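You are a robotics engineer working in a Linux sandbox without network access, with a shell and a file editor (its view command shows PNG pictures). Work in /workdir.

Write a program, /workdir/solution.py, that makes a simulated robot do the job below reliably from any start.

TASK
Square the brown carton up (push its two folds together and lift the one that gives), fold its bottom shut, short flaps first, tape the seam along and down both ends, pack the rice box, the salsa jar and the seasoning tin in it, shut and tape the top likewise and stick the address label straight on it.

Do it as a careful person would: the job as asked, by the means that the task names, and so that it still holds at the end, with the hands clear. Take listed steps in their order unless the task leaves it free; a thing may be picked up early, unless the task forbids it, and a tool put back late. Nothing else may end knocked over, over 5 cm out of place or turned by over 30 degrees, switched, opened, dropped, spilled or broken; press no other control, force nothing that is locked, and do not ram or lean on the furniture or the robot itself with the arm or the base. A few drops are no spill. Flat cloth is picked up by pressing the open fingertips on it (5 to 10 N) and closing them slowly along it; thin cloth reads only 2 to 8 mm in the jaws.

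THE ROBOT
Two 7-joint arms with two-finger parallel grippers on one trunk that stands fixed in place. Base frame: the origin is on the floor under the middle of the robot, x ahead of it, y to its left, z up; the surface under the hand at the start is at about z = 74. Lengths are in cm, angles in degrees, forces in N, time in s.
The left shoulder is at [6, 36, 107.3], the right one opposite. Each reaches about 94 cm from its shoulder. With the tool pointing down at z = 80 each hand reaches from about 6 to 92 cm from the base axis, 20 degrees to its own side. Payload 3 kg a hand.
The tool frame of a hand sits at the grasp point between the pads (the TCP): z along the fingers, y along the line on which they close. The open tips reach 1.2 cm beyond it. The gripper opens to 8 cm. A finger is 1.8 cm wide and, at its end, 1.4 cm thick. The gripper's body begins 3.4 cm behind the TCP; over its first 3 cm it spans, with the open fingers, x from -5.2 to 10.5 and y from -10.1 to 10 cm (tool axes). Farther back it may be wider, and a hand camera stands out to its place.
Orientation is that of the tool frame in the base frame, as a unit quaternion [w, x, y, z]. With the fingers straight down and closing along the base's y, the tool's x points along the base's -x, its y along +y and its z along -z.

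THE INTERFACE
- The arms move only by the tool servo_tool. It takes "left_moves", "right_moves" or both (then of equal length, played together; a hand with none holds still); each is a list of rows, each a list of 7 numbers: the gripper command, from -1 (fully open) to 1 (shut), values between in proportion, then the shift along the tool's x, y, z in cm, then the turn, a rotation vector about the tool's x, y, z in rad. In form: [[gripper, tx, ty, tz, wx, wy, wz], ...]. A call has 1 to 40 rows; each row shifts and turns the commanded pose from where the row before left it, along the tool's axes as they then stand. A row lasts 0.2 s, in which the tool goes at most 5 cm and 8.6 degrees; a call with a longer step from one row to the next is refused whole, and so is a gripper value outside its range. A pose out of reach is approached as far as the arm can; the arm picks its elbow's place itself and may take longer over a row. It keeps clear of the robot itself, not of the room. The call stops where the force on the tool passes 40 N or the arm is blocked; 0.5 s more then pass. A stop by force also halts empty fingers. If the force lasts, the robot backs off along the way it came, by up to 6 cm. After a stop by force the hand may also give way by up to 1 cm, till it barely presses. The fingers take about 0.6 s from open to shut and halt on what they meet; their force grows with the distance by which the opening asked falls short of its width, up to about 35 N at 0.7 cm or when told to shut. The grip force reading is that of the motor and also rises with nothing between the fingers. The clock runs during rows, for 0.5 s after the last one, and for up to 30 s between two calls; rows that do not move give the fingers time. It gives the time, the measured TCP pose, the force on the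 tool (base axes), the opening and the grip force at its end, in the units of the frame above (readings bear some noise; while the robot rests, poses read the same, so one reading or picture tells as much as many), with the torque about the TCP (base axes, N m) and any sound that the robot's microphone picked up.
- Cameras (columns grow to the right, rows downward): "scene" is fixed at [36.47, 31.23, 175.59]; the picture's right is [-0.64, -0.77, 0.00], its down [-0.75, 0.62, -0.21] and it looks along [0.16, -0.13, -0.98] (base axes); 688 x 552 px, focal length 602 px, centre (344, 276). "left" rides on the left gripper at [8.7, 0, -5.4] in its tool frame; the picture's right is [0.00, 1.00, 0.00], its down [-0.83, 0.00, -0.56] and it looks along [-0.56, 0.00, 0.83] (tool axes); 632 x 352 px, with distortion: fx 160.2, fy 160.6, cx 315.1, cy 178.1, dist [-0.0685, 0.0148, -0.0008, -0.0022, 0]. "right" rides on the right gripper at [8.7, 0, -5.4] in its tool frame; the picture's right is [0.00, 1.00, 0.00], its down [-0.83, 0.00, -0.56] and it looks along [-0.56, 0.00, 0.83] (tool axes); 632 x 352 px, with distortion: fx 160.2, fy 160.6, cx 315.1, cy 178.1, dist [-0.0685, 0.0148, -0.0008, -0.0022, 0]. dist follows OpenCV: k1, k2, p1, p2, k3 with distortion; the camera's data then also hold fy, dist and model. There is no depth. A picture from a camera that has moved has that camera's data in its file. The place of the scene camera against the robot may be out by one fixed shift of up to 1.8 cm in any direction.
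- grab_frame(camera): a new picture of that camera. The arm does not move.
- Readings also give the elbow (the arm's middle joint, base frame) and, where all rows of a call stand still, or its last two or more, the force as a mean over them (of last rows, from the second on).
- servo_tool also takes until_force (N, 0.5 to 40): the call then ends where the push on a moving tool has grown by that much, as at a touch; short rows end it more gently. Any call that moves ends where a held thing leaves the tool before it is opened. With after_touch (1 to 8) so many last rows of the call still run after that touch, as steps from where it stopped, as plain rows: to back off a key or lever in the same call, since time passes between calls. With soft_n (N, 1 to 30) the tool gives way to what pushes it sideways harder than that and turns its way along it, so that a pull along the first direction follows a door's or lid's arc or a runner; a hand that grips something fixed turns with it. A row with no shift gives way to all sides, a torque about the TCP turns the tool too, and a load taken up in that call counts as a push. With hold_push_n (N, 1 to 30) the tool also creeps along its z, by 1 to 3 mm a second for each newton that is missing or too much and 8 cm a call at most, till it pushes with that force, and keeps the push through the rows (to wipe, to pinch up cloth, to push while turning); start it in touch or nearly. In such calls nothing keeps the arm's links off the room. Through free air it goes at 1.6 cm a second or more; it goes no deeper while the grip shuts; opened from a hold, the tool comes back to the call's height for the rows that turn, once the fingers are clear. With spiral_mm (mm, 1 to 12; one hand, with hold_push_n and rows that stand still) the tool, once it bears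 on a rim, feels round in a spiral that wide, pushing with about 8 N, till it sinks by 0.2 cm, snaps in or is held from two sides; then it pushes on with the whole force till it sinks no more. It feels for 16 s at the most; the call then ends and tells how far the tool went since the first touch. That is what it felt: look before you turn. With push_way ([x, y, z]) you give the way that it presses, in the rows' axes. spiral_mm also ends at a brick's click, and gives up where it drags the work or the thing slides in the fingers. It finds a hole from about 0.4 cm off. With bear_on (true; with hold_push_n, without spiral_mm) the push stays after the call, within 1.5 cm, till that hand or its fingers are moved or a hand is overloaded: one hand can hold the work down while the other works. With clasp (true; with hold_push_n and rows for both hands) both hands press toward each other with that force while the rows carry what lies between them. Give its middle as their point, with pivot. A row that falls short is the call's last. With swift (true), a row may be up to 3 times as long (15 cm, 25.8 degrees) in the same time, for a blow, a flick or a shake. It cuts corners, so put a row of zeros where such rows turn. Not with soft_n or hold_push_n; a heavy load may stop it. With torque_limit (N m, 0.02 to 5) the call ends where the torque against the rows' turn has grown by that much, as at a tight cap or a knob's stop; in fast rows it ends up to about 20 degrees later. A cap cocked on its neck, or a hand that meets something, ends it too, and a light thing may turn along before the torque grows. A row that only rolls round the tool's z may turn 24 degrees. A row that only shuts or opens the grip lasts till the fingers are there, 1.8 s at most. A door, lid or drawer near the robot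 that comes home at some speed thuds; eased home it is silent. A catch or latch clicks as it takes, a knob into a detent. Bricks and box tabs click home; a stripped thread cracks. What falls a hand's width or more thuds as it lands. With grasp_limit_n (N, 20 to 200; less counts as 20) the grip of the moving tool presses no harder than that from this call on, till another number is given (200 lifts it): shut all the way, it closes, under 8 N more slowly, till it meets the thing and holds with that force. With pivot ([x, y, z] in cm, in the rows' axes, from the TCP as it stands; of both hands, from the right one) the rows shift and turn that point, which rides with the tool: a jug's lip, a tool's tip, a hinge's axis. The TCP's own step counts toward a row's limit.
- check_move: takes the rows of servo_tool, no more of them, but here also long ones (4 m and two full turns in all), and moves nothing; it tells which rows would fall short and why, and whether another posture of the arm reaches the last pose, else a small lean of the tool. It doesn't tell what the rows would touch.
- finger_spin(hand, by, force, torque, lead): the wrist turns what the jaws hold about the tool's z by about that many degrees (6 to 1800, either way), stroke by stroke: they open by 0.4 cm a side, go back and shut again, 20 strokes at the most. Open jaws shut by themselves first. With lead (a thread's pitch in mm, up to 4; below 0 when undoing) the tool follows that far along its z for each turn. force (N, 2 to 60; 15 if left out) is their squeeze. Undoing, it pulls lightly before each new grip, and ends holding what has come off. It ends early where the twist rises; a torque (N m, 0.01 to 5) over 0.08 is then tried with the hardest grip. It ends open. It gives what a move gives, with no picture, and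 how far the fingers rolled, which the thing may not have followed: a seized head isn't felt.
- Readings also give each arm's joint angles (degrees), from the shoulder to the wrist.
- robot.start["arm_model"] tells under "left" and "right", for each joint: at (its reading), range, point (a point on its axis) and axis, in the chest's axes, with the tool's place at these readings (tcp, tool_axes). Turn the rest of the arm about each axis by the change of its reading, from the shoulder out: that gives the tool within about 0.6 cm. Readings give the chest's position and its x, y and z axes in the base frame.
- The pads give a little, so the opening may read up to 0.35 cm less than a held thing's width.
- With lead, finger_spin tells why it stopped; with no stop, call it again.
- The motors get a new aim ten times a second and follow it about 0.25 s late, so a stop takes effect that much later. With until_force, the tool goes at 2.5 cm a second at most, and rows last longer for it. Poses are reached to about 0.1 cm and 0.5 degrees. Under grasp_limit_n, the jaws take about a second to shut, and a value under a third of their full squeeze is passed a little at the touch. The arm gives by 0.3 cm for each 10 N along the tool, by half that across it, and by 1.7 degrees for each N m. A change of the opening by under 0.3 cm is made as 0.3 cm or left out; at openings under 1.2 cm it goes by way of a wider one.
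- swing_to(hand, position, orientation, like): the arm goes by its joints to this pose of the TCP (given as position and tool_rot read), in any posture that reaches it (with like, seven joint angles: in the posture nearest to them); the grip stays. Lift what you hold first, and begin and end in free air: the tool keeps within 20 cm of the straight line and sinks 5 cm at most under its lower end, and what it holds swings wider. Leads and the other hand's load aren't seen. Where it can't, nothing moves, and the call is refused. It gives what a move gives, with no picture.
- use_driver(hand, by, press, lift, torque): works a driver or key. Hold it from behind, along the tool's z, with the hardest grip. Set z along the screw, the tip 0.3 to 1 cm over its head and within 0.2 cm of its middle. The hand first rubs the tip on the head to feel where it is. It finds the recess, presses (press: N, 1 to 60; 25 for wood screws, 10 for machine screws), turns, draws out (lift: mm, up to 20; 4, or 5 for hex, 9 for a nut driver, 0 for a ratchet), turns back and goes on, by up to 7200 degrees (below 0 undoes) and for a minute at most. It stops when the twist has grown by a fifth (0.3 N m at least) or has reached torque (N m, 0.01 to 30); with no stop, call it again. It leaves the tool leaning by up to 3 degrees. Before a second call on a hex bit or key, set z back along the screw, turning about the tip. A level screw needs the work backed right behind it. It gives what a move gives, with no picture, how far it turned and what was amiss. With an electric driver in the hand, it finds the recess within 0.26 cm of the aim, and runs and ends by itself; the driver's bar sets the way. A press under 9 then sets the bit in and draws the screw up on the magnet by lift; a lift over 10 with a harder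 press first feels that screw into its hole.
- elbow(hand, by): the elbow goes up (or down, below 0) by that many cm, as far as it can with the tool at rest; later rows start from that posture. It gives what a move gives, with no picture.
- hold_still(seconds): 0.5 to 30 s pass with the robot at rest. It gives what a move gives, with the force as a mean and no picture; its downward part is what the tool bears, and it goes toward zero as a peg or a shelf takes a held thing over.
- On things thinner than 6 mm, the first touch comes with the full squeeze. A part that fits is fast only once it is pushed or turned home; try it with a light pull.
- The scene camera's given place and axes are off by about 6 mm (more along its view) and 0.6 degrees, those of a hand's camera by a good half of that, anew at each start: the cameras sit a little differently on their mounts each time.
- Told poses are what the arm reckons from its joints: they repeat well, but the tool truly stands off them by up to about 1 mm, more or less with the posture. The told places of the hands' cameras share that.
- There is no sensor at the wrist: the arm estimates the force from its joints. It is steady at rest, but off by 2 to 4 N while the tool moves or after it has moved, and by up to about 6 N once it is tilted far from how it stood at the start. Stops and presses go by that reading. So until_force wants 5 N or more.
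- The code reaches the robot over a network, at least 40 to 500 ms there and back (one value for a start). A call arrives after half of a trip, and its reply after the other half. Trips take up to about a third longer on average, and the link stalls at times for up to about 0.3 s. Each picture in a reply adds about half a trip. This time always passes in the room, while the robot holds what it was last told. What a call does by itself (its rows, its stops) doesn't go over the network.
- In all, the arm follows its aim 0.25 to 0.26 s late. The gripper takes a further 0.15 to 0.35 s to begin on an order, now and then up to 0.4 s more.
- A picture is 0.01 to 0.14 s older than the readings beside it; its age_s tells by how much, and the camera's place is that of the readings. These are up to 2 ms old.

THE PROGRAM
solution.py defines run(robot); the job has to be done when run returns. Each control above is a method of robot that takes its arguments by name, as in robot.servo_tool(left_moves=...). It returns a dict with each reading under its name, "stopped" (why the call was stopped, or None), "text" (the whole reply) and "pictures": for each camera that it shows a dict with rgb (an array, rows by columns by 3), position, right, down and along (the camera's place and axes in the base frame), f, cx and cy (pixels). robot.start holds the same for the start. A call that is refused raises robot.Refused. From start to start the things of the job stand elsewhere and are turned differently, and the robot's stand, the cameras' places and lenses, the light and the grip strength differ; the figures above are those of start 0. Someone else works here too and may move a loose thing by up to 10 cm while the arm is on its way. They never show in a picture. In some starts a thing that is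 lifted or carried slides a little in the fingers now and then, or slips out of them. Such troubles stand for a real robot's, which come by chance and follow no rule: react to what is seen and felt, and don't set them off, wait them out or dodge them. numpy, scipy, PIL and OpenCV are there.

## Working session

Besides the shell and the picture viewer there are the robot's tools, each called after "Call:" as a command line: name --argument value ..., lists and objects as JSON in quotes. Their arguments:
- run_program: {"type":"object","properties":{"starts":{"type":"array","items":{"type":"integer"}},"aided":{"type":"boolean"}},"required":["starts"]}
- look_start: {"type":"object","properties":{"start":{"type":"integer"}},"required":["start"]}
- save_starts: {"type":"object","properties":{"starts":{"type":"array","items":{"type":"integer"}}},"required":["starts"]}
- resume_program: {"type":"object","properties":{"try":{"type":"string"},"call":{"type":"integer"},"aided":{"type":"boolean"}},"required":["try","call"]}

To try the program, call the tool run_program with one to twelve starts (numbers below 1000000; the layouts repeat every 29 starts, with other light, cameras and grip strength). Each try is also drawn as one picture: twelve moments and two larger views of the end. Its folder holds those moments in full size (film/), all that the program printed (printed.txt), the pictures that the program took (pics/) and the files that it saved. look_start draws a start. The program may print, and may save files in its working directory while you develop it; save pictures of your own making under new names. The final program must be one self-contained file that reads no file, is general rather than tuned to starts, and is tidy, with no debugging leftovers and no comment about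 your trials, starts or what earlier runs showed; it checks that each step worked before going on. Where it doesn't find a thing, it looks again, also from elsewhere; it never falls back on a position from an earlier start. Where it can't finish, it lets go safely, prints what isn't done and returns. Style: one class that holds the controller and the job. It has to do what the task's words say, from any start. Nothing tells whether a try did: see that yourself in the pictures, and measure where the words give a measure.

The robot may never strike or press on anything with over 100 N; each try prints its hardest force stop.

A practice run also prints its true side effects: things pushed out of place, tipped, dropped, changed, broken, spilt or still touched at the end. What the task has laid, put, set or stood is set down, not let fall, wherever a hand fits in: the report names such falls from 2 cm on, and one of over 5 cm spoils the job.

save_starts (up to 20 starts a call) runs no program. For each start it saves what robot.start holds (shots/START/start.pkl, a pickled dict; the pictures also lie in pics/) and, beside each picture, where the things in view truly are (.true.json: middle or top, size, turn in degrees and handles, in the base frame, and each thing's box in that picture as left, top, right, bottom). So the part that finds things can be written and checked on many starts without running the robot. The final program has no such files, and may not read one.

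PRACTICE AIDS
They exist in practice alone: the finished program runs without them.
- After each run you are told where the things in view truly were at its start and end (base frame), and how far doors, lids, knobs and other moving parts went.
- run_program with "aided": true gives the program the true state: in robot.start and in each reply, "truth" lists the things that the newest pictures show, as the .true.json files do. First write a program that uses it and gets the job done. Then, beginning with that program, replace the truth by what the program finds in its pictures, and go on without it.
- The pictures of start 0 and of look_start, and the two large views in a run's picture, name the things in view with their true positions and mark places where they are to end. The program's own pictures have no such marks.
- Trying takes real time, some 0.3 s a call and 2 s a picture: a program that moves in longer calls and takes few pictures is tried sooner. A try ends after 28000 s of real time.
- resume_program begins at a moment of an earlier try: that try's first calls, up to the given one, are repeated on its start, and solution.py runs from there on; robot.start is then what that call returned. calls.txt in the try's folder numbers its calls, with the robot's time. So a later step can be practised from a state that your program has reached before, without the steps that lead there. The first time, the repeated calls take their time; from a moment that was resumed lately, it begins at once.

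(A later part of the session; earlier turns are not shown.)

Call:
run_program --starts '[29,30,32,38,41,43,44,45,46,47,48,49]' --aided true

```text
start 29: the program ran to its end; ended at 1055 s after 667 calls; force stops 0; side effects: none; picture: runs/079_start29/film.png
truly, at the start (base frame, cm): brown carton middle [46.5, 24.0, 74.2], turned -90.0 degrees; rice box middle [39.5, 56.7, 77.6], turned 18.0 degrees; brown carton inside top [42.0, 24.0, 82.3], turned -90.0 degrees; salsa jar middle [36.0, -9.8, 77.5], turned -90.0 degrees; seasoning tin middle [43.1, 47.5, 77.7], turned 86.0 degrees; address label middle [57.0, 53.0, 81.5], turned -90.0 degrees; label feeder middle [59.6, 53.0, 77.7], turned -90.0 degrees; brown carton back wall middle [46.5, 8.0, 75.1], turned to 178.0 degrees (shut 90.0, open 0.0); brown carton back top flap middle [55.6, 8.0, 75.1], turned to 0.0 degrees (shut 90.0, open 0.0); brown carton back bottom flap middle [37.4, 8.0, 75.1], turned to 0.0 degrees (shut 90.0, open 0.0); brown carton front top flap middle [55.6, 24.0, 74.2], turned to 0.0 degrees (shut 90.0, open 0.0); brown carton left wall middle [46.5, 27.5, 74.8], turned to 2.0 degrees (shut 90.0, open 0.0); brown carton front bottom flap middle [37.4, 24.0, 74.2], turned to 0.0 degrees (shut 90.0, open 0.0); brown carton left top flap middle [55.2, 27.5, 74.8], turned to 0.0 degrees (shut 90.0, open 0.0); brown carton left bottom flap middle [37.8, 27.5, 74.8], turned to 0.0 degrees (shut 90.0, open 0.0); red tape gun middle [50.4, -18.1, 76.9], turned 10.0 degrees
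truly, at the end (base frame, cm): brown carton middle [50.8, 22.2, 79.2], turned 6.0 degrees; rice box middle [39.7, 56.7, 77.6], turned 18.0 degrees; brown carton inside top [51.6, 14.0, 74.8], turned 6.0 degrees; salsa jar middle [36.0, -9.8, 77.5], turned -90.0 degrees; seasoning tin middle [43.1, 47.5, 77.7], turned 86.0 degrees; address label middle [57.0, 53.0, 81.5], turned -90.0 degrees; brown carton back top flap middle [52.7, 4.6, 88.2], turned to -18.7 degrees (shut 90.0, open 0.0); brown carton front top flap middle [50.6, 23.5, 88.2], turned to -18.9 degrees (shut 90.0, open 0.0); brown carton left top flap middle [37.4, 12.5, 87.0], turned to -41.6 degrees (shut 90.0, open 0.0); brown carton back wall middle [52.5, 5.9, 79.2], turned to 90.3 degrees (shut 90.0, open 0.0); brown carton right top flap middle [65.9, 15.5, 87.0], turned to -40.1 degrees (shut 90.0, open 0.0); red tape gun middle [50.4, -18.0, 76.9], turned 11.0 degrees; brown carton left wall middle [40.0, 12.8, 79.2], turned to 89.7 degrees (shut 90.0, open 0.0); brown carton right wall middle [63.3, 15.2, 79.2], turned to 89.7 degrees (shut 90.0, open 0.0); brown carton back bottom flap middle [52.1, 9.9, 74.2], turned to 90.0 degrees (shut 90.0, open 0.0); brown carton front bottom flap middle [51.2, 18.1, 74.2], turned to 90.2 degrees (shut 90.0, open 0.0)
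truly, parts that move: brown carton back wall turns from 90 (shut) to 0 (open) degrees: 178 at the start, 45 to 178 on the way, 90.3 at the end; brown carton back top flap turns from 90 (shut) to 0 (open) degrees: 0 at the start, -42.5 to 11.7 on the way, -18.7 at the end; brown carton back bottom flap turns from 90 (shut) to 0 (open) degrees: 0 at the start, 0 to 90.3 on the way, 90 at the end; brown carton front top flap turns from 90 (shut) to 0 (open) degrees: 0 at the start, -43 to 12.7 on the way, -18.9 at the end; brown carton left wall turns from 90 (shut) to 0 (open) degrees: 2 at the start, 2 to 135 on the way, 89.7 at the end; brown carton front bottom flap turns from 90 (shut) to 0 (open) degrees: 0 at the start, 0 to 90.3 on the way, 90.2 at the end; brown carton left top flap turns from 90 (shut) to 0 (open) degrees: 0 at the start, -83.4 to 0 on the way, -41.6 at the end; brown carton left bottom flap turns from 90 (shut) to 0 (open) degrees: 0 at the start, 0 to 163.5 on the way, 89.9 at the end
FAILED 9 pack the rice the rice could not be grasped
4@95:it is out of reach | 4@113:notdone | 4@144:it is out of reach | 4@162:notdone | 9@320:stopped in row 3 (left hand): the held thing left the tool;  | 9@331:notdone | 9@377:there is no room for it within reach | 9@384:notdone

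start 30: the program ran to its end; ended at 987 s after 504 calls; force stops 0; side effects: none; picture: runs/079_start30/film.png
truly, at the start (base frame, cm): brown carton middle [42.4, 21.8, 74.2], turned -10.0 degrees; rice box middle [46.9, 48.3, 77.6], turned 131.0 degrees; brown carton inside top [41.6, 17.4, 82.3], turned -10.0 degrees; salsa jar middle [30.0, 1.6, 77.5], turned -140.0 degrees; seasoning tin middle [38.2, 55.1, 77.7], turned -91.0 degrees; address label middle [61.8, 52.5, 81.5], turned -94.0 degrees; brown carton back bottom flap middle [56.5, 10.0, 75.1], turned to 0.0 degrees (shut 90.0, open 0.0); brown carton right bottom flap middle [60.0, 9.7, 74.5], turned to -0.0 degrees (shut 90.0, open 0.0); brown carton back wall middle [58.1, 19.0, 75.1], turned to 178.0 degrees (shut 90.0, open 0.0); brown carton left top flap middle [40.4, 31.0, 74.8], turned to 0.0 degrees (shut 90.0, open 0.0); brown carton front top flap middle [44.0, 30.7, 74.2], turned to 0.0 degrees (shut 90.0, open 0.0); brown carton back top flap middle [59.7, 27.9, 75.1], turned to 0.0 degrees (shut 90.0, open 0.0); brown carton front bottom flap middle [40.8, 12.8, 74.2], turned to 0.0 degrees (shut 90.0, open 0.0); red tape gun middle [54.2, -11.0, 76.9], turned 21.0 degrees; leaflet middle [83.3, 19.6, 87.3], turned -93.0 degrees; brown carton left bottom flap middle [37.4, 13.8, 74.8], turned to 0.0 degrees (shut 90.0, open 0.0)
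truly, at the end (base frame, cm): brown carton middle [52.1, 23.3, 79.2], turned 10.0 degrees; address label middle [52.8, 18.7, 84.5], turned -80.0 degrees; brown carton front top flap middle [52.8, 19.3, 84.3], turned to 90.1 degrees (shut 90.0, open 0.0); brown carton back top flap middle [54.8, 11.3, 84.3], turned to 89.9 degrees (shut 90.0, open 0.0); brown carton left top flap middle [46.3, 14.1, 83.9], turned to 89.8 degrees (shut 90.0, open 0.0); red tape gun middle [54.5, -10.9, 76.9], turned 21.0 degrees; brown carton right top flap middle [61.3, 16.5, 83.9], turned to 89.8 degrees (shut 90.0, open 0.0); brown carton back wall middle [55.5, 7.3, 79.2], turned to 92.3 degrees (shut 90.0, open 0.0); brown carton left wall middle [42.3, 13.3, 79.2], turned to 87.7 degrees (shut 90.0, open 0.0); label feeder middle [64.4, 52.3, 77.7], turned -94.0 degrees
truly, parts that move: brown carton back bottom flap turns from 90 (shut) to 0 (open) degrees: 0 at the start, 0 to 90.3 on the way, 90 at the end; brown carton right bottom flap turns from 90 (shut) to 0 (open) degrees: -0 at the start, -0 to 162.6 on the way, 89.7 at the end; brown carton back wall turns from 90 (shut) to 0 (open) degrees: 178 at the start, 45 to 178 on the way, 92.3 at the end; brown carton left top flap turns from 90 (shut) to 0 (open) degrees: 0 at the start, -82.5 to 94.5 on the way, 89.8 at the end; brown carton front top flap turns from 90 (shut) to 0 (open) degrees: 0 at the start, -42.1 to 90.2 on the way, 90.1 at the end; brown carton back top flap turns from 90 (shut) to 0 (open) degrees: 0 at the start, -42.1 to 90.3 on the way, 89.9 at the end; brown carton front bottom flap turns from 90 (shut) to 0 (open) degrees: 0 at the start, 0 to 90.3 on the way, 90 at the end; brown carton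 left bottom flap turns from 90 (shut) to 0 (open) degrees: 0 at the start, 0 to 162.2 on the way, 89.7 at the end
all done

start 32: the program ran to its end; ended at 254 s after 116 calls; force stops 0; side effects: none; picture: runs/079_start32/film.png
truly, at the start (base frame, cm): rice box middle [68.6, 59.7, 77.6], turned 41.0 degrees; brown carton inside top [67.0, 24.0, 82.3], turned -90.0 degrees; salsa jar middle [61.0, -9.8, 77.5], turned -90.0 degrees; seasoning tin middle [59.7, 42.1, 77.7], turned -154.0 degrees; address label middle [82.0, 53.0, 81.5], turned -90.0 degrees; brown carton back bottom flap middle [62.4, 8.0, 75.1], turned to 0.0 degrees (shut 90.0, open 0.0); brown carton back wall middle [71.5, 8.0, 75.1], turned to 178.0 degrees (shut 90.0, open 0.0); brown carton back top flap middle [80.6, 8.0, 75.1], turned to 0.0 degrees (shut 90.0, open 0.0); red tape gun middle [75.4, -18.1, 76.9], turned 10.0 degrees; brown carton front bottom flap middle [62.4, 24.0, 74.2], turned to 0.0 degrees (shut 90.0, open 0.0); brown carton left bottom flap middle [62.8, 27.5, 74.8], turned to 0.0 degrees (shut 90.0, open 0.0); brown carton left wall middle [71.5, 27.5, 74.8], turned to 2.0 degrees (shut 90.0, open 0.0); brown carton front top flap middle [80.6, 24.0, 74.2], turned to 0.0 degrees (shut 90.0, open 0.0)
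truly, at the end (base frame, cm): brown carton middle [64.8, 21.9, 87.1], turned 179.0 degrees; rice box middle [68.6, 59.7, 77.6], turned 41.0 degrees; salsa jar middle [61.0, -9.8, 77.5], turned -90.0 degrees; seasoning tin middle [59.7, 42.1, 77.7], turned -154.0 degrees; address label middle [82.0, 53.0, 81.5], turned -90.0 degrees; brown carton front bottom flap middle [64.7, 19.0, 95.0], turned to 46.7 degrees (shut 90.0, open 0.0); brown carton right bottom flap middle [56.7, 13.7, 91.9], turned to 88.7 degrees (shut 90.0, open 0.0); brown carton back bottom flap middle [63.9, 8.5, 95.0], turned to 46.7 degrees (shut 90.0, open 0.0); brown carton left bottom flap middle [71.9, 13.8, 91.9], turned to 88.7 degrees (shut 90.0, open 0.0); brown carton right wall middle [52.6, 13.9, 87.1], turned to 87.7 degrees (shut 90.0, open 0.0); brown carton back wall middle [63.9, 5.6, 87.1], turned to 92.3 degrees (shut 90.0, open 0.0); brown carton front top flap middle [64.8, 21.9, 78.0], turned to 0.8 degrees (shut 90.0, open 0.0); brown carton right top flap middle [52.6, 14.0, 78.4], turned to 0.0 degrees (shut 90.0, open 0.0); brown carton back top flap middle [63.9, 5.6, 78.0], turned to -0.3 degrees (shut 90.0, open 0.0)
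truly, parts that move: brown carton back bottom flap turns from 90 (shut) to 0 (open) degrees: 0 at the start, 0 to 90.3 on the way, 46.7 at the end; brown carton back wall turns from 90 (shut) to 0 (open) degrees: 178 at the start, 45 to 178 on the way, 92.3 at the end; brown carton back top flap turns from 90 (shut) to 0 (open) degrees: 0 at the start, -0.6 to 0.2 on the way, -0.3 at the end; brown carton front bottom flap turns from 90 (shut) to 0 (open) degrees: 0 at the start, 0 to 90.3 on the way, 46.7 at the end; brown carton left bottom flap turns from 90 (shut) to 0 (open) degrees: 0 at the start, 0 to 160 on the way, 88.7 at the end; brown carton left wall turns from 90 (shut) to 0 (open) degrees: 2 at the start, 2 to 135 on the way, 87.7 at the end; brown carton front top flap turns from 90 (shut) to 0 (open) degrees: 0 at the start, 0 to 1 on the way, 0.8 at the end; brown carton left top flap turns from 90 (shut) to 0 (open) degrees: 0 at the start, 0 to 0 on the way, 0 at the end
FAILED 4 tape its bottom there is no room for it within reach
4@67:there is no room for it within reach | 4@75:notdone | 4@75:there is no room for it within reach | 4@83:notdone | 4@83:there is no room for it within reach | 4@91:notdone | 4@91:there is no room for it within reach | 4@99:notdone

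start 38: the program ran to its end; ended at 592 s after 316 calls; force stops 0; side effects: none; picture: runs/079_start38/film.png
truly, at the start (base frame, cm): brown carton middle [46.9, 19.6, 74.2], turned -96.0 degrees; rice box middle [46.5, 50.6, 77.6], turned -14.0 degrees; brown carton inside top [42.5, 20.1, 82.3], turned -96.0 degrees; salsa jar middle [36.3, -13.8, 77.5], turned -67.0 degrees; seasoning tin middle [50.5, 38.5, 77.7], turned 91.0 degrees; address label middle [63.8, 37.6, 81.5], turned -102.0 degrees; brown carton back top flap middle [54.2, 2.8, 75.1], turned to 0.0 degrees (shut 90.0, open 0.0); leaflet middle [87.0, 6.8, 87.3], turned -93.0 degrees; red tape gun middle [58.0, -19.3, 76.9], turned 15.0 degrees; brown carton back wall middle [45.2, 3.8, 75.1], turned to 178.0 degrees (shut 90.0, open 0.0); brown carton front top flap middle [56.0, 18.7, 74.2], turned to 0.0 degrees (shut 90.0, open 0.0); brown carton left top flap middle [56.0, 22.2, 74.8], turned to 0.0 degrees (shut 90.0, open 0.0); brown carton left bottom flap middle [38.6, 24.1, 74.8], turned to 0.0 degrees (shut 90.0, open 0.0); brown carton back bottom flap middle [36.1, 4.7, 75.1], turned to 0.0 degrees (shut 90.0, open 0.0); brown carton left wall middle [47.3, 23.1, 74.8], turned to 2.0 degrees (shut 90.0, open 0.0); brown carton front bottom flap middle [37.8, 20.6, 74.2], turned to 0.0 degrees (shut 90.0, open 0.0)
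truly, at the end (base frame, cm): brown carton middle [50.8, 17.4, 87.1], turned 162.0 degrees; rice box middle [46.5, 50.6, 77.6], turned -14.0 degrees; salsa jar middle [34.7, -18.6, 77.5], turned -66.0 degrees; seasoning tin middle [36.0, 44.1, 77.7], turned 89.0 degrees; address label middle [63.8, 37.6, 81.5], turned -102.0 degrees; brown carton back bottom flap middle [46.7, 4.6, 95.0], turned to 46.8 degrees (shut 90.0, open 0.0); brown carton front bottom flap middle [49.9, 14.6, 95.0], turned to 46.9 degrees (shut 90.0, open 0.0); brown carton right bottom flap middle [41.0, 11.9, 92.0], turned to 87.3 degrees (shut 90.0, open 0.0); brown carton left bottom flap middle [55.5, 7.3, 92.0], turned to 86.9 degrees (shut 90.0, open 0.0); brown carton back wall middle [45.8, 1.8, 87.1], turned to 90.0 degrees (shut 90.0, open 0.0); brown carton right wall middle [37.2, 13.2, 87.1], turned to 90.0 degrees (shut 90.0, open 0.0); brown carton back top flap middle [45.8, 1.8, 78.0], turned to 0.2 degrees (shut 90.0, open 0.0); brown carton front top flap middle [50.8, 17.4, 78.0], turned to 0.6 degrees (shut 90.0, open 0.0); brown carton right top flap middle [37.2, 13.2, 78.4], turned to 0.0 degrees (shut 90.0, open 0.0); red tape gun middle [58.0, -19.0, 76.9], turned 16.0 degrees
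truly, parts that move: brown carton back top flap turns from 90 (shut) to 0 (open) degrees: 0 at the start, -0.3 to 0.3 on the way, 0.2 at the end; brown carton back wall turns from 90 (shut) to 0 (open) degrees: 178 at the start, 45 to 178 on the way, 90 at the end; brown carton front top flap turns from 90 (shut) to 0 (open) degrees: 0 at the start, 0 to 0.8 on the way, 0.6 at the end; brown carton left top flap turns from 90 (shut) to 0 (open) degrees: 0 at the start, 0 to 0 on the way, 0 at the end; brown carton left bottom flap turns from 90 (shut) to 0 (open) degrees: 0 at the start, 0 to 162.7 on the way, 86.9 at the end; brown carton back bottom flap turns from 90 (shut) to 0 (open) degrees: 0 at the start, 0 to 90.3 on the way, 46.8 at the end; brown carton left wall turns from 90 (shut) to 0 (open) degrees: 2 at the start, 2 to 135 on the way, 90 at the end; brown carton front bottom flap turns from 90 (shut) to 0 (open) degrees: 0 at the start, 0 to 90.3 on the way, 46.9 at the end
FAILED 4 tape its bottom it is out of reach
4@107:it is out of reach | 4@125:notdone | 4@138:it is out of reach | 4@156:notdone | 4@179:it found no way there; nothing moved | 4@197:notdone | 4@221:it found no way there; nothing moved | 4@239:notdone

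start 41: the program ran to its end; ended at 1026 s after 550 calls; force stops 4, the hardest at 40 N; side effects: none; picture: runs/079_start41/film.png
truly, at the start (base frame, cm): brown carton middle [56.2, 22.8, 74.2], turned 6.0 degrees; rice box middle [62.1, 49.7, 77.6], turned -79.0 degrees; brown carton inside top [56.7, 18.3, 82.3], turned 6.0 degrees; salsa jar middle [44.8, -1.5, 77.5], turned -58.0 degrees; seasoning tin middle [46.1, 49.0, 77.7], turned 99.0 degrees; address label middle [75.8, 44.9, 81.5], turned -81.0 degrees; red tape gun middle [68.3, -14.5, 76.9], turned 6.0 degrees; brown carton front bottom flap middle [57.1, 13.7, 74.2], turned to 0.0 degrees (shut 90.0, open 0.0); brown carton left bottom flap middle [53.6, 13.7, 74.8], turned to 0.0 degrees (shut 90.0, open 0.0); brown carton back bottom flap middle [73.0, 15.4, 75.1], turned to 0.0 degrees (shut 90.0, open 0.0); brown carton left wall middle [52.7, 22.4, 74.8], turned to 2.0 degrees (shut 90.0, open 0.0); brown carton back wall middle [72.1, 24.5, 75.1], turned to 178.0 degrees (shut 90.0, open 0.0); brown carton left top flap middle [51.8, 31.1, 74.8], turned to 0.0 degrees (shut 90.0, open 0.0); brown carton front top flap middle [55.2, 31.9, 74.2], turned to 0.0 degrees (shut 90.0, open 0.0); leaflet middle [98.1, 7.5, 87.3], turned -90.0 degrees; brown carton back top flap middle [71.1, 33.5, 75.1], turned to 0.0 degrees (shut 90.0, open 0.0)
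truly, at the end (base frame, cm): brown carton middle [52.1, 24.2, 79.2], turned 9.0 degrees; address label middle [68.3, 39.8, 74.0], turned -81.0 degrees; brown carton front top flap middle [52.8, 20.2, 84.3], turned to 90.1 degrees (shut 90.0, open 0.0); brown carton back top flap middle [54.7, 12.1, 84.3], turned to 89.9 degrees (shut 90.0, open 0.0); brown carton left top flap middle [46.2, 15.1, 83.9], turned to 89.8 degrees (shut 90.0, open 0.0); brown carton right top flap middle [61.3, 17.2, 83.9], turned to 89.8 degrees (shut 90.0, open 0.0); brown carton back wall middle [55.4, 8.1, 79.2], turned to 92.3 degrees (shut 90.0, open 0.0); brown carton left wall middle [42.2, 14.3, 79.2], turned to 87.7 degrees (shut 90.0, open 0.0); brown carton right wall middle [65.3, 18.0, 79.2], turned to 87.7 degrees (shut 90.0, open 0.0); red tape gun middle [68.2, -14.5, 76.9], turned 8.0 degrees
truly, parts that move: brown carton front bottom flap turns from 90 (shut) to 0 (open) degrees: 0 at the start, 0 to 90.3 on the way, 90 at the end; brown carton left bottom flap turns from 90 (shut) to 0 (open) degrees: 0 at the start, 0 to 163.7 on the way, 89.7 at the end; brown carton back bottom flap turns from 90 (shut) to 0 (open) degrees: 0 at the start, 0 to 90.3 on the way, 90 at the end; brown carton left wall turns from 90 (shut) to 0 (open) degrees: 2 at the start, 2 to 135 on the way, 87.7 at the end; brown carton back wall turns from 90 (shut) to 0 (open) degrees: 178 at the start, 45 to 178 on the way, 92.3 at the end; brown carton left top flap turns from 90 (shut) to 0 (open) degrees: 0 at the start, -82.4 to 92.8 on the way, 89.8 at the end; brown carton front top flap turns from 90 (shut) to 0 (open) degrees: 0 at the start, -42.2 to 90.1 on the way, 90.1 at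 the end; brown carton back top flap turns from 90 (shut) to 0 (open) degrees: 0 at the start, -41.5 to 90.1 on the way, 89.9 at the end
FAILED 15 lay the label on it the label is not where it was
1@47:stopped in row 13 (right hand): the force on the tool passed | 1@55:notdone | 15@456:stopped in row 1 (left hand): the force on the tool passed i | 15@463:notdone | 15@472:the label is not where it was | 15@479:notdone | 15@487:the label is not where it was | 15@495:notdone

start 43: the program ran to its end; ended at 547 s after 347 calls; force stops 0; side effects: none; picture: runs/079_start43/film.png
truly, at the start (base frame, cm): brown carton middle [45.4, 18.1, 74.2], turned -96.0 degrees; rice box middle [54.0, 36.1, 77.6], turned -1.0 degrees; brown carton inside top [41.0, 18.5, 82.3], turned -96.0 degrees; salsa jar middle [31.2, -13.9, 77.5], turned -68.0 degrees; seasoning tin middle [41.7, 38.9, 77.7], turned 170.0 degrees; address label middle [51.0, 50.1, 81.5], turned -72.0 degrees; label feeder middle [53.5, 50.9, 77.7], turned -72.0 degrees; brown carton back wall middle [43.8, 2.2, 75.1], turned to 178.0 degrees (shut 90.0, open 0.0); brown carton back top flap middle [52.9, 1.3, 75.1], turned to 0.0 degrees (shut 90.0, open 0.0); brown carton front top flap middle [54.5, 17.2, 74.2], turned to 0.0 degrees (shut 90.0, open 0.0); brown carton back bottom flap middle [34.7, 3.1, 75.1], turned to 0.0 degrees (shut 90.0, open 0.0); brown carton left wall middle [45.8, 21.6, 74.8], turned to 2.0 degrees (shut 90.0, open 0.0); brown carton left top flap middle [54.5, 20.7, 74.8], turned to 0.0 degrees (shut 90.0, open 0.0); leaflet middle [73.9, 15.0, 87.3], turned -91.0 degrees; brown carton front bottom flap middle [36.3, 19.0, 74.2], turned to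 0.0 degrees (shut 90.0, open 0.0); brown carton left bottom flap middle [37.1, 22.5, 74.8], turned to 0.0 degrees (shut 90.0, open 0.0)
truly, at the end (base frame, cm): brown carton middle [50.6, 17.6, 87.1], turned 162.0 degrees; rice box middle [54.0, 36.1, 77.6], turned -1.0 degrees; salsa jar middle [31.2, -13.9, 77.5], turned -68.0 degrees; seasoning tin middle [36.2, 50.0, 77.7], turned 170.0 degrees; address label middle [51.0, 50.1, 81.5], turned -72.0 degrees; brown carton front bottom flap middle [49.7, 14.8, 95.0], turned to 46.1 degrees (shut 90.0, open 0.0); brown carton back bottom flap middle [46.4, 4.9, 95.0], turned to 46.1 degrees (shut 90.0, open 0.0); brown carton right bottom flap middle [40.8, 12.2, 92.0], turned to 86.8 degrees (shut 90.0, open 0.0); brown carton left bottom flap middle [55.3, 7.4, 92.0], turned to 87.1 degrees (shut 90.0, open 0.0); brown carton back wall middle [45.5, 2.1, 87.1], turned to 90.1 degrees (shut 90.0, open 0.0); brown carton right wall middle [37.0, 13.5, 87.1], turned to 89.9 degrees (shut 90.0, open 0.0); brown carton back top flap middle [45.5, 2.1, 78.0], turned to 0.2 degrees (shut 90.0, open 0.0); brown carton front top flap middle [50.6, 17.6, 78.0], turned to 0.6 degrees (shut 90.0, open 0.0); brown carton right top flap middle [37.0, 13.5, 78.4], turned to 0.0 degrees (shut 90.0, open 0.0); red tape gun middle [53.3, -25.2, 76.9], turned -12.0 degrees
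truly, parts that move: brown carton back wall turns from 90 (shut) to 0 (open) degrees: 178 at the start, 45 to 178 on the way, 90.1 at the end; brown carton back top flap turns from 90 (shut) to 0 (open) degrees: 0 at the start, -0.4 to 0.2 on the way, 0.2 at the end; brown carton front top flap turns from 90 (shut) to 0 (open) degrees: 0 at the start, 0 to 0.9 on the way, 0.6 at the end; brown carton back bottom flap turns from 90 (shut) to 0 (open) degrees: 0 at the start, 0 to 90.3 on the way, 46.1 at the end; brown carton left wall turns from 90 (shut) to 0 (open) degrees: 2 at the start, 2 to 135 on the way, 89.9 at the end; brown carton left top flap turns from 90 (shut) to 0 (open) degrees: 0 at the start, 0 to 0 on the way, 0 at the end; brown carton front bottom flap turns from 90 (shut) to 0 (open) degrees: 0 at the start, 0 to 90.3 on the way, 46.1 at the end; brown carton left bottom flap turns from 90 (shut) to 0 (open) degrees: 0 at the start, 0 to 163.9 on the way, 87.1 at the end
FAILED 4 tape its bottom it found no way there; nothing moved
4@110:it is out of reach | 4@128:notdone | 4@141:it is out of reach | 4@159:notdone | 4@172:it is out of reach | 4@192:notdone | 4@217:it found no way there; nothing moved | 4@235:notdone

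start 44: the program ran to its end; ended at 1181 s after 574 calls; force stops 30, the hardest at 53 N; side effects: none; picture: runs/079_start44/film.png
truly, at the start (base frame, cm): rice box middle [83.7, 5.6, 77.6], turned -152.0 degrees; brown carton inside top [61.9, -20.1, 82.3], turned -116.0 degrees; salsa jar middle [34.0, -43.3, 77.5], turned -112.0 degrees; seasoning tin middle [84.8, -29.3, 77.7], turned -70.0 degrees; address label middle [89.6, -13.5, 81.5], turned -98.0 degrees; red tape gun middle [39.0, -63.6, 76.9], turned -12.0 degrees; brown carton back bottom flap middle [50.7, -32.4, 75.1], turned to 0.0 degrees (shut 90.0, open 0.0); brown carton back wall middle [58.9, -36.4, 75.1], turned to 178.0 degrees (shut 90.0, open 0.0); brown carton back top flap middle [67.1, -40.5, 75.1], turned to 0.0 degrees (shut 90.0, open 0.0); brown carton left bottom flap middle [59.6, -15.1, 74.8], turned to 0.0 degrees (shut 90.0, open 0.0); brown carton front bottom flap middle [57.7, -18.1, 74.2], turned to 0.0 degrees (shut 90.0, open 0.0)
truly, at the end (base frame, cm): brown carton middle [57.3, -19.4, 79.2], turned -1.0 degrees; rice box middle [61.4, -26.3, 78.3], turned -92.0 degrees; brown carton inside top [57.1, -27.5, 74.8], turned -1.0 degrees; salsa jar middle [52.0, -30.5, 78.2], turned -114.0 degrees; address label middle [89.6, -13.5, 81.5], turned -98.0 degrees; brown carton back top flap middle [57.0, -33.0, 87.3], turned to 43.1 degrees (shut 90.0, open 0.0); brown carton left top flap middle [49.5, -27.4, 84.1], turned to 87.0 degrees (shut 90.0, open 0.0); brown carton back wall middle [57.0, -35.7, 79.2], turned to 90.2 degrees (shut 90.0, open 0.0); brown carton front top flap middle [57.2, -22.4, 87.0], turned to 47.7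 degrees (shut 90.0, open 0.0); brown carton right top flap middle [64.8, -27.7, 84.1], turned to 86.8 degrees (shut 90.0, open 0.0); brown carton left wall middle [45.4, -27.3, 79.2], turned to 89.8 degrees (shut 90.0, open 0.0); red tape gun middle [39.0, -63.8, 76.9], turned -13.0 degrees; brown carton back bottom flap middle [57.1, -31.7, 74.2], turned to 90.0 degrees (shut 90.0, open 0.0); brown carton front bottom flap middle [57.2, -23.4, 74.2], turned to 90.0 degrees (shut 90.0, open 0.0)
truly, parts that move: brown carton back bottom flap turns from 90 (shut) to 0 (open) degrees: 0 at the start, 0 to 90.3 on the way, 90 at the end; brown carton back wall turns from 90 (shut) to 0 (open) degrees: 178 at the start, 45 to 178 on the way, 90.2 at the end; brown carton back top flap turns from 90 (shut) to 0 (open) degrees: 0 at the start, -42.8 to 86 on the way, 43.1 at the end; brown carton left bottom flap turns from 90 (shut) to 0 (open) degrees: 0 at the start, 0 to 163.9 on the way, 89.7 at the end; brown carton front bottom flap turns from 90 (shut) to 0 (open) degrees: 0 at the start, 0 to 90.3 on the way, 90 at the end; brown carton left wall turns from 90 (shut) to 0 (open) degrees: 2 at the start, 2 to 135 on the way, 89.8 at the end; brown carton left top flap turns from 90 (shut) to 0 (open) degrees: 0 at the start, -83.3 to 98.7 on the way, 87 at the end; brown carton front top flap turns from 90 (shut) to 0 (open) degrees: 0 at the start, -41 to 90.3 on the way, 47.7 at the end
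FAILED 13 tape its top stopped in row 13 (right hand): the force on the tool passed its limit at 40 N (the readings are from after the stop); the commanded pose is now the m
4@130:stopped in row 6 (right hand): the arm was blocked (upper ar | 4@153:notdone | 13@449:stopped in row 6 (right hand): the force on the tool passed  | 13@457:notdone | 13@472:stopped in row 10 (right hand): the force on the tool passed | 13@480:notdone | 13@491:stopped in row 16 (right hand): the force on the tool passed | 13@499:notdone

start 45: the program ran to its end; ended at 1060 s after 532 calls; force stops 0; side effects: none; picture: runs/079_start45/film.png
truly, at the start (base frame, cm): brown carton middle [47.7, 20.5, 74.2], turned -71.0 degrees; rice box middle [40.8, 40.0, 77.6], turned 87.0 degrees; brown carton inside top [43.4, 19.0, 82.3], turned -71.0 degrees; salsa jar middle [34.3, -12.4, 77.5], turned -68.0 degrees; seasoning tin middle [51.6, 47.2, 77.7], turned 13.0 degrees; address label middle [49.3, 59.9, 81.5], turned -87.0 degrees; brown carton back bottom flap middle [44.2, 2.4, 75.1], turned to 0.0 degrees (shut 90.0, open 0.0); brown carton back wall middle [52.8, 5.3, 75.1], turned to 178.0 degrees (shut 90.0, open 0.0); brown carton back top flap middle [61.5, 8.3, 75.1], turned to 0.0 degrees (shut 90.0, open 0.0); label feeder middle [51.9, 60.0, 77.7], turned -87.0 degrees; brown carton front bottom flap middle [39.0, 17.5, 74.2], turned to 0.0 degrees (shut 90.0, open 0.0); red tape gun middle [58.2, -17.8, 76.9], turned 32.0 degrees; brown carton left wall middle [46.5, 23.8, 74.8], turned to 2.0 degrees (shut 90.0, open 0.0); brown carton left bottom flap middle [38.3, 20.9, 74.8], turned to 0.0 degrees (shut 90.0, open 0.0); brown carton left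 top flap middle [54.8, 26.6, 74.8], turned to 0.0 degrees (shut 90.0, open 0.0); brown carton front top flap middle [56.3, 23.4, 74.2], turned to 0.0 degrees (shut 90.0, open 0.0)
truly, at the end (base frame, cm): brown carton middle [54.3, 23.2, 79.2], turned 8.0 degrees; address label middle [38.0, 66.1, 74.0], turned 49.0 degrees; brown carton front top flap middle [54.8, 19.2, 84.3], turned to 90.2 degrees (shut 90.0, open 0.0); brown carton back top flap middle [56.5, 11.1, 84.3], turned to 90.1 degrees (shut 90.0, open 0.0); brown carton left top flap middle [48.1, 14.3, 83.9], turned to 89.9 degrees (shut 90.0, open 0.0); brown carton right top flap middle [63.2, 16.0, 83.9], turned to 89.9 degrees (shut 90.0, open 0.0); brown carton back wall middle [57.0, 7.1, 79.2], turned to 92.3 degrees (shut 90.0, open 0.0); red tape gun middle [58.0, -17.7, 76.9], turned 32.0 degrees; brown carton left wall middle [44.1, 13.6, 79.2], turned to 87.7 degrees (shut 90.0, open 0.0); label feeder middle [51.9, 60.0, 77.7], turned -87.0 degrees
truly, parts that move: brown carton back bottom flap turns from 90 (shut) to 0 (open) degrees: 0 at the start, 0 to 90.3 on the way, 90 at the end; brown carton back wall turns from 90 (shut) to 0 (open) degrees: 178 at the start, 45 to 178 on the way, 92.3 at the end; brown carton back top flap turns from 90 (shut) to 0 (open) degrees: 0 at the start, -42.2 to 90.3 on the way, 90.1 at the end; brown carton front bottom flap turns from 90 (shut) to 0 (open) degrees: 0 at the start, 0 to 90.3 on the way, 90 at the end; brown carton left wall turns from 90 (shut) to 0 (open) degrees: 2 at the start, 2 to 135 on the way, 87.7 at the end; brown carton left bottom flap turns from 90 (shut) to 0 (open) degrees: 0 at the start, 0 to 163 on the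 way, 89.7 at the end; brown carton left top flap turns from 90 (shut) to 0 (open) degrees: 0 at the start, -82.6 to 94 on the way, 89.9 at the end; brown carton front top flap turns from 90 (shut) to 0 (open) degrees: 0 at the start, -42 to 90.3 on the way, 90.2 at the end
FAILED 15 lay the label on it the label is not where it was
13@334:stopped in row 5 (right hand): the held thing left the tool; | 13@345:notdone | 15@457:notdone | 15@463:the label is not where it was | 15@471:notdone | 15@478:the label is not where it was | 15@485:notdone | 15@493:the label is not where it was

start 46: the program crashed; ended at 753 s after 410 calls; force stops 0; side effects: parcel gun is still touched; picture: runs/079_start46/film.png
truly, at the start (base frame, cm): rice box middle [31.6, 51.9, 77.6], turned -25.0 degrees; brown carton inside top [42.9, 27.0, 82.3], turned -80.0 degrees; salsa jar middle [31.2, -6.7, 77.5], turned -119.0 degrees; seasoning tin middle [38.8, 43.9, 77.7], turned 166.0 degrees; address label middle [56.0, 51.2, 81.5], turned -83.0 degrees; brown carton back wall middle [50.0, 12.0, 75.1], turned to 178.0 degrees (shut 90.0, open 0.0); brown carton back bottom flap middle [41.0, 10.5, 75.1], turned to 0.0 degrees (shut 90.0, open 0.0); brown carton back top flap middle [59.0, 13.6, 75.1], turned to 0.0 degrees (shut 90.0, open 0.0); label feeder middle [58.5, 51.6, 77.7], turned -83.0 degrees; brown carton front bottom flap middle [38.3, 26.3, 74.2], turned to 0.0 degrees (shut 90.0, open 0.0); brown carton left bottom flap middle [38.1, 29.8, 74.8], turned to 0.0 degrees (shut 90.0, open 0.0); brown carton left wall middle [46.7, 31.3, 74.8], turned to 2.0 degrees (shut 90.0, open 0.0); brown carton front top flap middle [56.3, 29.3,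 74.2], turned to 0.0 degrees (shut 90.0, open 0.0); red tape gun middle [54.2, -16.3, 76.9], turned 22.0 degrees; brown carton left top flap middle [55.4, 32.7, 74.8], turned to 0.0 degrees (shut 90.0, open 0.0); leaflet middle [79.5, 19.9, 87.3], turned -78.0 degrees
truly, at the end (base frame, cm): brown carton middle [46.9, 25.4, 79.2], turned 16.0 degrees; rice box middle [52.9, 20.0, 78.3], turned 107.0 degrees; address label middle [56.0, 51.2, 81.5], turned -83.0 degrees; red tape gun middle [29.4, 3.4, 110.5], turned 20.0 degrees; brown carton front top flap middle [48.0, 21.5, 84.3], turned to 90.3 degrees (shut 90.0, open 0.0); brown carton right top flap middle [56.8, 19.6, 83.9], turned to 90.0 degrees (shut 90.0, open 0.0); brown carton left top flap middle [42.1, 15.6, 83.9], turned to 90.0 degrees (shut 90.0, open 0.0); brown carton back top flap middle [50.9, 13.8, 84.3], turned to 90.1 degrees (shut 90.0, open 0.0); brown carton left wall middle [38.3, 14.3, 79.2], turned to 87.7 degrees (shut 90.0, open 0.0); brown carton right wall middle [60.7, 20.9, 79.2], turned to 87.7 degrees (shut 90.0, open 0.0); brown carton back wall middle [52.1, 9.9, 79.2], turned to 92.3 degrees (shut 90.0, open 0.0); label feeder middle [58.5, 51.6, 77.7], turned -83.0 degrees
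truly, parts that move: brown carton back wall turns from 90 (shut) to 0 (open) degrees: 178 at the start, 45 to 178 on the way, 92.3 at the end; brown carton back bottom flap turns from 90 (shut) to 0 (open) degrees: 0 at the start, 0 to 90.3 on the way, 90 at the end; brown carton back top flap turns from 90 (shut) to 0 (open) degrees: 0 at the start, -42.9 to 90.3 on the way, 90.1 at the end; brown carton front bottom flap turns from 90 (shut) to 0 (open) degrees: 0 at the start, 0 to 90.3 on the way, 90 at the end; brown carton left bottom flap turns from 90 (shut) to 0 (open) degrees: 0 at the start, 0 to 163.5 on the way, 89.7 at the end; brown carton left wall turns from 90 (shut) to 0 (open) degrees: 2 at the start, 2 to 135 on the way, 87.7 at the end; brown carton front top flap turns from 90 (shut) to 0 (open) degrees: 0 at the start, -43.3 to 90.3 on the way, 90.3 at the end; brown carton left top flap turns from 90 (shut) to 0 (open) degrees: 0 at the start, -84 to 91 on the way, 90 at the end
Traceback (most recent call last):
  File "solution.py", line 1791, in run
    drive(robot)
    ~~~~~^^^^^^^
  File "solution.py", line 1768, in drive
    if trouble: save(s,99); print('FAILED',i,name,trouble[:150]); break
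                ~~~~^^^^^^
  File "solution.py", line 1753, in save
    d={k:v for k,v in s.__dict__.items() if k not in('robot','out','troubles')}; d['calls']=s.robot.n; pickle.dump(d,open(f'state{i}.pkl','wb'))
                                                                                                       ~~~~~~~~~~~^^^^^^^^^^^^^^^^^^^^^^^^^^^^^^
_pickle.PicklingError: Can't pickle <class '<run_path>.Held'>: import of module '<run_path>' failed

start 47: the program ran to its end; ended at 1069 s after 708 calls; force stops 0; side effects: none; picture: runs/079_start47/film.png
truly, at the start (base frame, cm): brown carton middle [56.2, 20.0, 74.2], turned -13.0 degrees; rice box middle [57.6, 43.3, 77.6], turned 153.0 degrees; brown carton inside top [55.2, 15.6, 82.3], turned -13.0 degrees; salsa jar middle [46.1, -3.2, 77.5], turned 13.0 degrees; seasoning tin middle [43.7, 33.1, 77.7], turned 95.0 degrees; address label middle [76.3, 45.0, 81.5], turned -84.0 degrees; brown carton left top flap middle [54.8, 29.3, 74.8], turned to 0.0 degrees (shut 90.0, open 0.0); brown carton front top flap middle [58.3, 28.9, 74.2], turned to 0.0 degrees (shut 90.0, open 0.0); brown carton left wall middle [52.8, 20.8, 74.8], turned to 2.0 degrees (shut 90.0, open 0.0); brown carton left bottom flap middle [50.9, 12.2, 74.8], turned to 0.0 degrees (shut 90.0, open 0.0); brown carton front bottom flap middle [54.2, 11.1, 74.2], turned to 0.0 degrees (shut 90.0, open 0.0)
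truly, at the end (base frame, cm): brown carton middle [58.0, 20.3, 87.1], turned -180.0 degrees; rice box middle [57.6, 43.3, 77.6], turned 153.0 degrees; salsa jar middle [48.0, -35.9, 77.5], turned 13.0 degrees; seasoning tin middle [43.7, 33.1, 77.7], turned 95.0 degrees; address label middle [76.3, 45.0, 81.5], turned -84.0 degrees; brown carton front bottom flap middle [58.0, 17.4, 95.1], turned to 45.1 degrees (shut 90.0, open 0.0); brown carton back bottom flap middle [58.6, 6.8, 95.1], turned to 45.2 degrees (shut 90.0, open 0.0); brown carton right bottom flap middle [50.7, 12.2, 91.9], turned to 88.6 degrees (shut 90.0, open 0.0); brown carton back wall middle [58.6, 3.9, 87.1], turned to 88.0 degrees (shut 90.0, open 0.0); brown carton left bottom flap middle [66.0, 12.0, 91.9], turned to 88.6 degrees (shut 90.0, open 0.0); brown carton right wall middle [46.6, 12.0, 87.1], turned to 92.0 degrees (shut 90.0, open 0.0); brown carton left wall middle [70.0, 12.1, 87.1], turned to 92.0 degrees (shut 90.0, open 0.0); brown carton front top flap middle [58.0, 20.2, 78.0], turned to 0.5 degrees (shut 90.0, open 0.0); brown carton back top flap middle [58.6, 4.0, 78.0], turned to 0.7 degrees (shut 90.0, open 0.0); brown carton right top flap middle [46.6, 12.1, 78.4], turned to 0.0 degrees (shut 90.0, open 0.0)
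truly, parts that move: brown carton left top flap turns from 90 (shut) to 0 (open) degrees: 0 at the start, -0.2 to 0 on the way, -0.2 at the end; brown carton front top flap turns from 90 (shut) to 0 (open) degrees: 0 at the start, 0 to 1.3 on the way, 0.5 at the end; brown carton left wall turns from 90 (shut) to 0 (open) degrees: 2 at the start, 2 to 135 on the way, 92 at the end; brown carton left bottom flap turns from 90 (shut) to 0 (open) degrees: 0 at the start, -0.3 to 161 on the way, 88.6 at the end; brown carton front bottom flap turns from 90 (shut) to 0 (open) degrees: 0 at the start, -0.7 to 90.3 on the way, 45.1 at the end; brown carton back wall turns from 90 (shut) to 0 (open) degrees: 178 at the start, 45 to 178 on the way, 88 at the end; brown carton back top flap turns from 90 (shut) to 0 (open) degrees: 0 at the start, -0.4 to 1.9 on the way, 0.7 at the end; brown carton back bottom flap turns from 90 (shut) to 0 (open) degrees: 0 at the start, -1 to 90.3 on the way, 45.2 at the end
FAILED 4 tape its bottom the gun could not be grasped
4@197:the gun could not be grasped | 4@205:notdone | 4@297:the gun could not be grasped | 4@305:notdone | 4@398:the gun could not be grasped | 4@407:notdone | 4@508:the gun could not be grasped | 4@517:notdone

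start 48: the program crashed; ended at 746 s after 456 calls; force stops 0; side effects: parcel gun is still touched; picture: runs/079_start48/film.png
truly, at the start (base frame, cm): brown carton middle [57.6, 15.2, 74.2], turned -64.0 degrees; rice box middle [50.5, 52.6, 77.6], turned 3.0 degrees; brown carton inside top [53.6, 13.3, 82.3], turned -64.0 degrees; salsa jar middle [45.8, -14.1, 77.5], turned -83.0 degrees; seasoning tin middle [44.8, 38.8, 77.7], turned -62.0 degrees; address label middle [71.3, 48.9, 81.5], turned -70.0 degrees; brown carton back bottom flap middle [56.2, -3.2, 75.1], turned to 0.0 degrees (shut 90.0, open 0.0); brown carton back wall middle [64.5, 0.8, 75.1], turned to 178.0 degrees (shut 90.0, open 0.0); brown carton front bottom flap middle [49.3, 11.3, 74.2], turned to 0.0 degrees (shut 90.0, open 0.0); brown carton left bottom flap middle [48.2, 14.6, 74.8], turned to 0.0 degrees (shut 90.0, open 0.0); brown carton left wall middle [56.1, 18.4, 74.8], turned to 2.0 degrees (shut 90.0, open 0.0); red tape gun middle [68.9, -18.1, 76.9], turned 3.0 degrees; brown carton back top flap middle [72.7, 4.7, 75.1], turned to 0.0 degrees (shut 90.0, open 0.0); brown carton left top flap middle [63.9, 22.1, 74.8], turned to 0.0 degrees (shut 90.0, open 0.0); brown carton front top flap middle [65.8, 19.1, 74.2], turned to 0.0 degrees (shut 90.0, open 0.0); label feeder middle [73.8, 49.7, 77.7], turned -70.0 degrees
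truly, at the end (base frame, cm): brown carton middle [47.4, 25.9, 79.2], turned 16.0 degrees; address label middle [71.3, 48.9, 81.5], turned -70.0 degrees; red tape gun middle [28.6, 3.7, 110.8], turned 19.0 degrees; brown carton front top flap middle [48.5, 22.0, 84.3], turned to 90.0 degrees (shut 90.0, open 0.0); brown carton right top flap middle [57.3, 20.1, 83.9], turned to 89.7 degrees (shut 90.0, open 0.0); brown carton left top flap middle [42.6, 16.1, 83.9], turned to 89.7 degrees (shut 90.0, open 0.0); brown carton back top flap middle [51.4, 14.3, 84.3], turned to 89.9 degrees (shut 90.0, open 0.0); brown carton left wall middle [38.7, 14.9, 79.2], turned to 87.7 degrees (shut 90.0, open 0.0); brown carton back wall middle [52.5, 10.4, 79.2], turned to 92.3 degrees (shut 90.0, open 0.0)
truly, parts that move: brown carton back bottom flap turns from 90 (shut) to 0 (open) degrees: 0 at the start, 0 to 90.3 on the way, 90 at the end; brown carton back wall turns from 90 (shut) to 0 (open) degrees: 178 at the start, 45 to 178 on the way, 92.3 at the end; brown carton front bottom flap turns from 90 (shut) to 0 (open) degrees: 0 at the start, 0 to 90.3 on the way, 90 at the end; brown carton left bottom flap turns from 90 (shut) to 0 (open) degrees: 0 at the start, 0 to 163.6 on the way, 89.7 at the end; brown carton left wall turns from 90 (shut) to 0 (open) degrees: 2 at the start, 2 to 135 on the way, 87.7 at the end; brown carton back top flap turns from 90 (shut) to 0 (open) degrees: 0 at the start, -42.7 to 90 on the way, 89.9 at the end; brown carton left top flap turns from 90 (shut) to 0 (open) degrees: 0 at the start, -84.1 to 92.3 on the way, 89.7 at the end; brown carton front top flap turns from 90 (shut) to 0 (open) degrees: 0 at the start, -43.3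 to 90 on the way, 90 at the end
Traceback (most recent call last):
  File "solution.py", line 1791, in run
    drive(robot)
    ~~~~~^^^^^^^
  File "solution.py", line 1768, in drive
    if trouble: save(s,99); print('FAILED',i,name,trouble[:150]); break
                ~~~~^^^^^^
  File "solution.py", line 1753, in save
    d={k:v for k,v in s.__dict__.items() if k not in('robot','out','troubles')}; d['calls']=s.robot.n; pickle.dump(d,open(f'state{i}.pkl','wb'))
                                                                                                       ~~~~~~~~~~~^^^^^^^^^^^^^^^^^^^^^^^^^^^^^^
_pickle.PicklingError: Can't pickle <class '<run_path>.Held'>: import of module '<run_path>' failed

start 49: the program ran to its end; ended at 487 s after 502 calls; force stops 0; side effects: none; picture: runs/079_start49/film.png
truly, at the start (base frame, cm): rice box middle [70.1, 37.9, 77.6], turned 177.0 degrees; brown carton inside top [59.0, 23.4, 82.3], turned -110.0 degrees; salsa jar middle [46.0, -14.8, 77.5], turned -90.0 degrees; seasoning tin middle [45.8, 49.0, 77.7], turned 32.0 degrees; address label middle [67.0, 48.0, 81.5], turned -90.0 degrees; brown carton back top flap middle [66.2, 3.7, 75.1], turned to 0.0 degrees (shut 90.0, open 0.0); brown carton back wall middle [57.6, 6.8, 75.1], turned to 178.0 degrees (shut 90.0, open 0.0); brown carton left bottom flap middle [56.2, 28.2, 74.8], turned to 0.0 degrees (shut 90.0, open 0.0); red tape gun middle [60.4, -23.1, 76.9], turned 10.0 degrees; brown carton back bottom flap middle [49.1, 10.0, 75.1], turned to 0.0 degrees (shut 90.0, open 0.0); brown carton front bottom flap middle [54.6, 25.0, 74.2], turned to 0.0 degrees (shut 90.0, open 0.0); label feeder middle [69.6, 48.0, 77.7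], turned -90.0 degrees; brown carton front top flap middle [71.7, 18.7, 74.2], turned to 0.0 degrees (shut 90.0, open 0.0); brown carton left wall middle [64.4, 25.1, 74.8], turned to 2.0 degrees (shut 90.0, open 0.0); brown carton left top flap middle [72.6, 22.1, 74.8], turned to 0.0 degrees (shut 90.0, open 0.0); leaflet middle [97.9, 11.0, 87.3], turned -90.0 degrees
truly, at the end (base frame, cm): rice box middle [70.1, 37.9, 77.6], turned 177.0 degrees; brown carton inside top [59.0, 23.4, 82.3], turned -110.0 degrees; salsa jar middle [46.0, -14.8, 77.5], turned -90.0 degrees; seasoning tin middle [45.8, 49.0, 77.7], turned 32.0 degrees; address label middle [67.0, 48.0, 81.5], turned -90.0 degrees; brown carton left bottom flap middle [56.2, 28.2, 74.8], turned to 0.0 degrees (shut 90.0, open 0.0); red tape gun middle [60.4, -23.1, 76.9], turned 10.0 degrees; brown carton front bottom flap middle [54.6, 25.0, 74.2], turned to 0.0 degrees (shut 90.0, open 0.0); brown carton left wall middle [64.4, 25.1, 74.8], turned to 2.0 degrees (shut 90.0, open 0.0); label feeder middle [69.6, 48.0, 77.7], turned -90.0 degrees; brown carton back wall middle [57.6, 6.8, 75.1], turned to 178.0 degrees (shut 90.0, open 0.0)
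truly, parts that move: brown carton back top flap turns from 90 (shut) to 0 (open) degrees: 0 at the start, 0 to 0 on the way, 0 at the end; brown carton back wall turns from 90 (shut) to 0 (open) degrees: 178 at the start, 178 to 178 on the way, 178 at the end; brown carton left bottom flap turns from 90 (shut) to 0 (open) degrees: 0 at the start, 0 to 0 on the way, 0 at the end; brown carton back bottom flap turns from 90 (shut) to 0 (open) degrees: 0 at the start, 0 to 0 on the way, 0 at the end; brown carton front bottom flap turns from 90 (shut) to 0 (open) degrees: 0 at the start, 0 to 0 on the way, 0 at the end; brown carton front top flap turns from 90 (shut) to 0 (open) degrees: 0 at the start, 0 to 0 on the way, 0 at the end; brown carton left wall turns from 90 (shut) to 0 (open) degrees: 2 at the start, 2 to 2 on the way, 2 at the end; brown carton left top flap turns from 90 (shut) to 0 (open) degrees: 0 at the start, 0 to 0 on the way, 0 at the end
FAILED 1 square the carton up the rice could not be grasped
1@84:the rice could not be grasped | 1@91:notdone | 1@164:the rice could not be grasped | 1@171:notdone | 1@245:the rice could not be grasped | 1@253:notdone | 1@328:the rice could not be grasped | 1@336:notdone
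```

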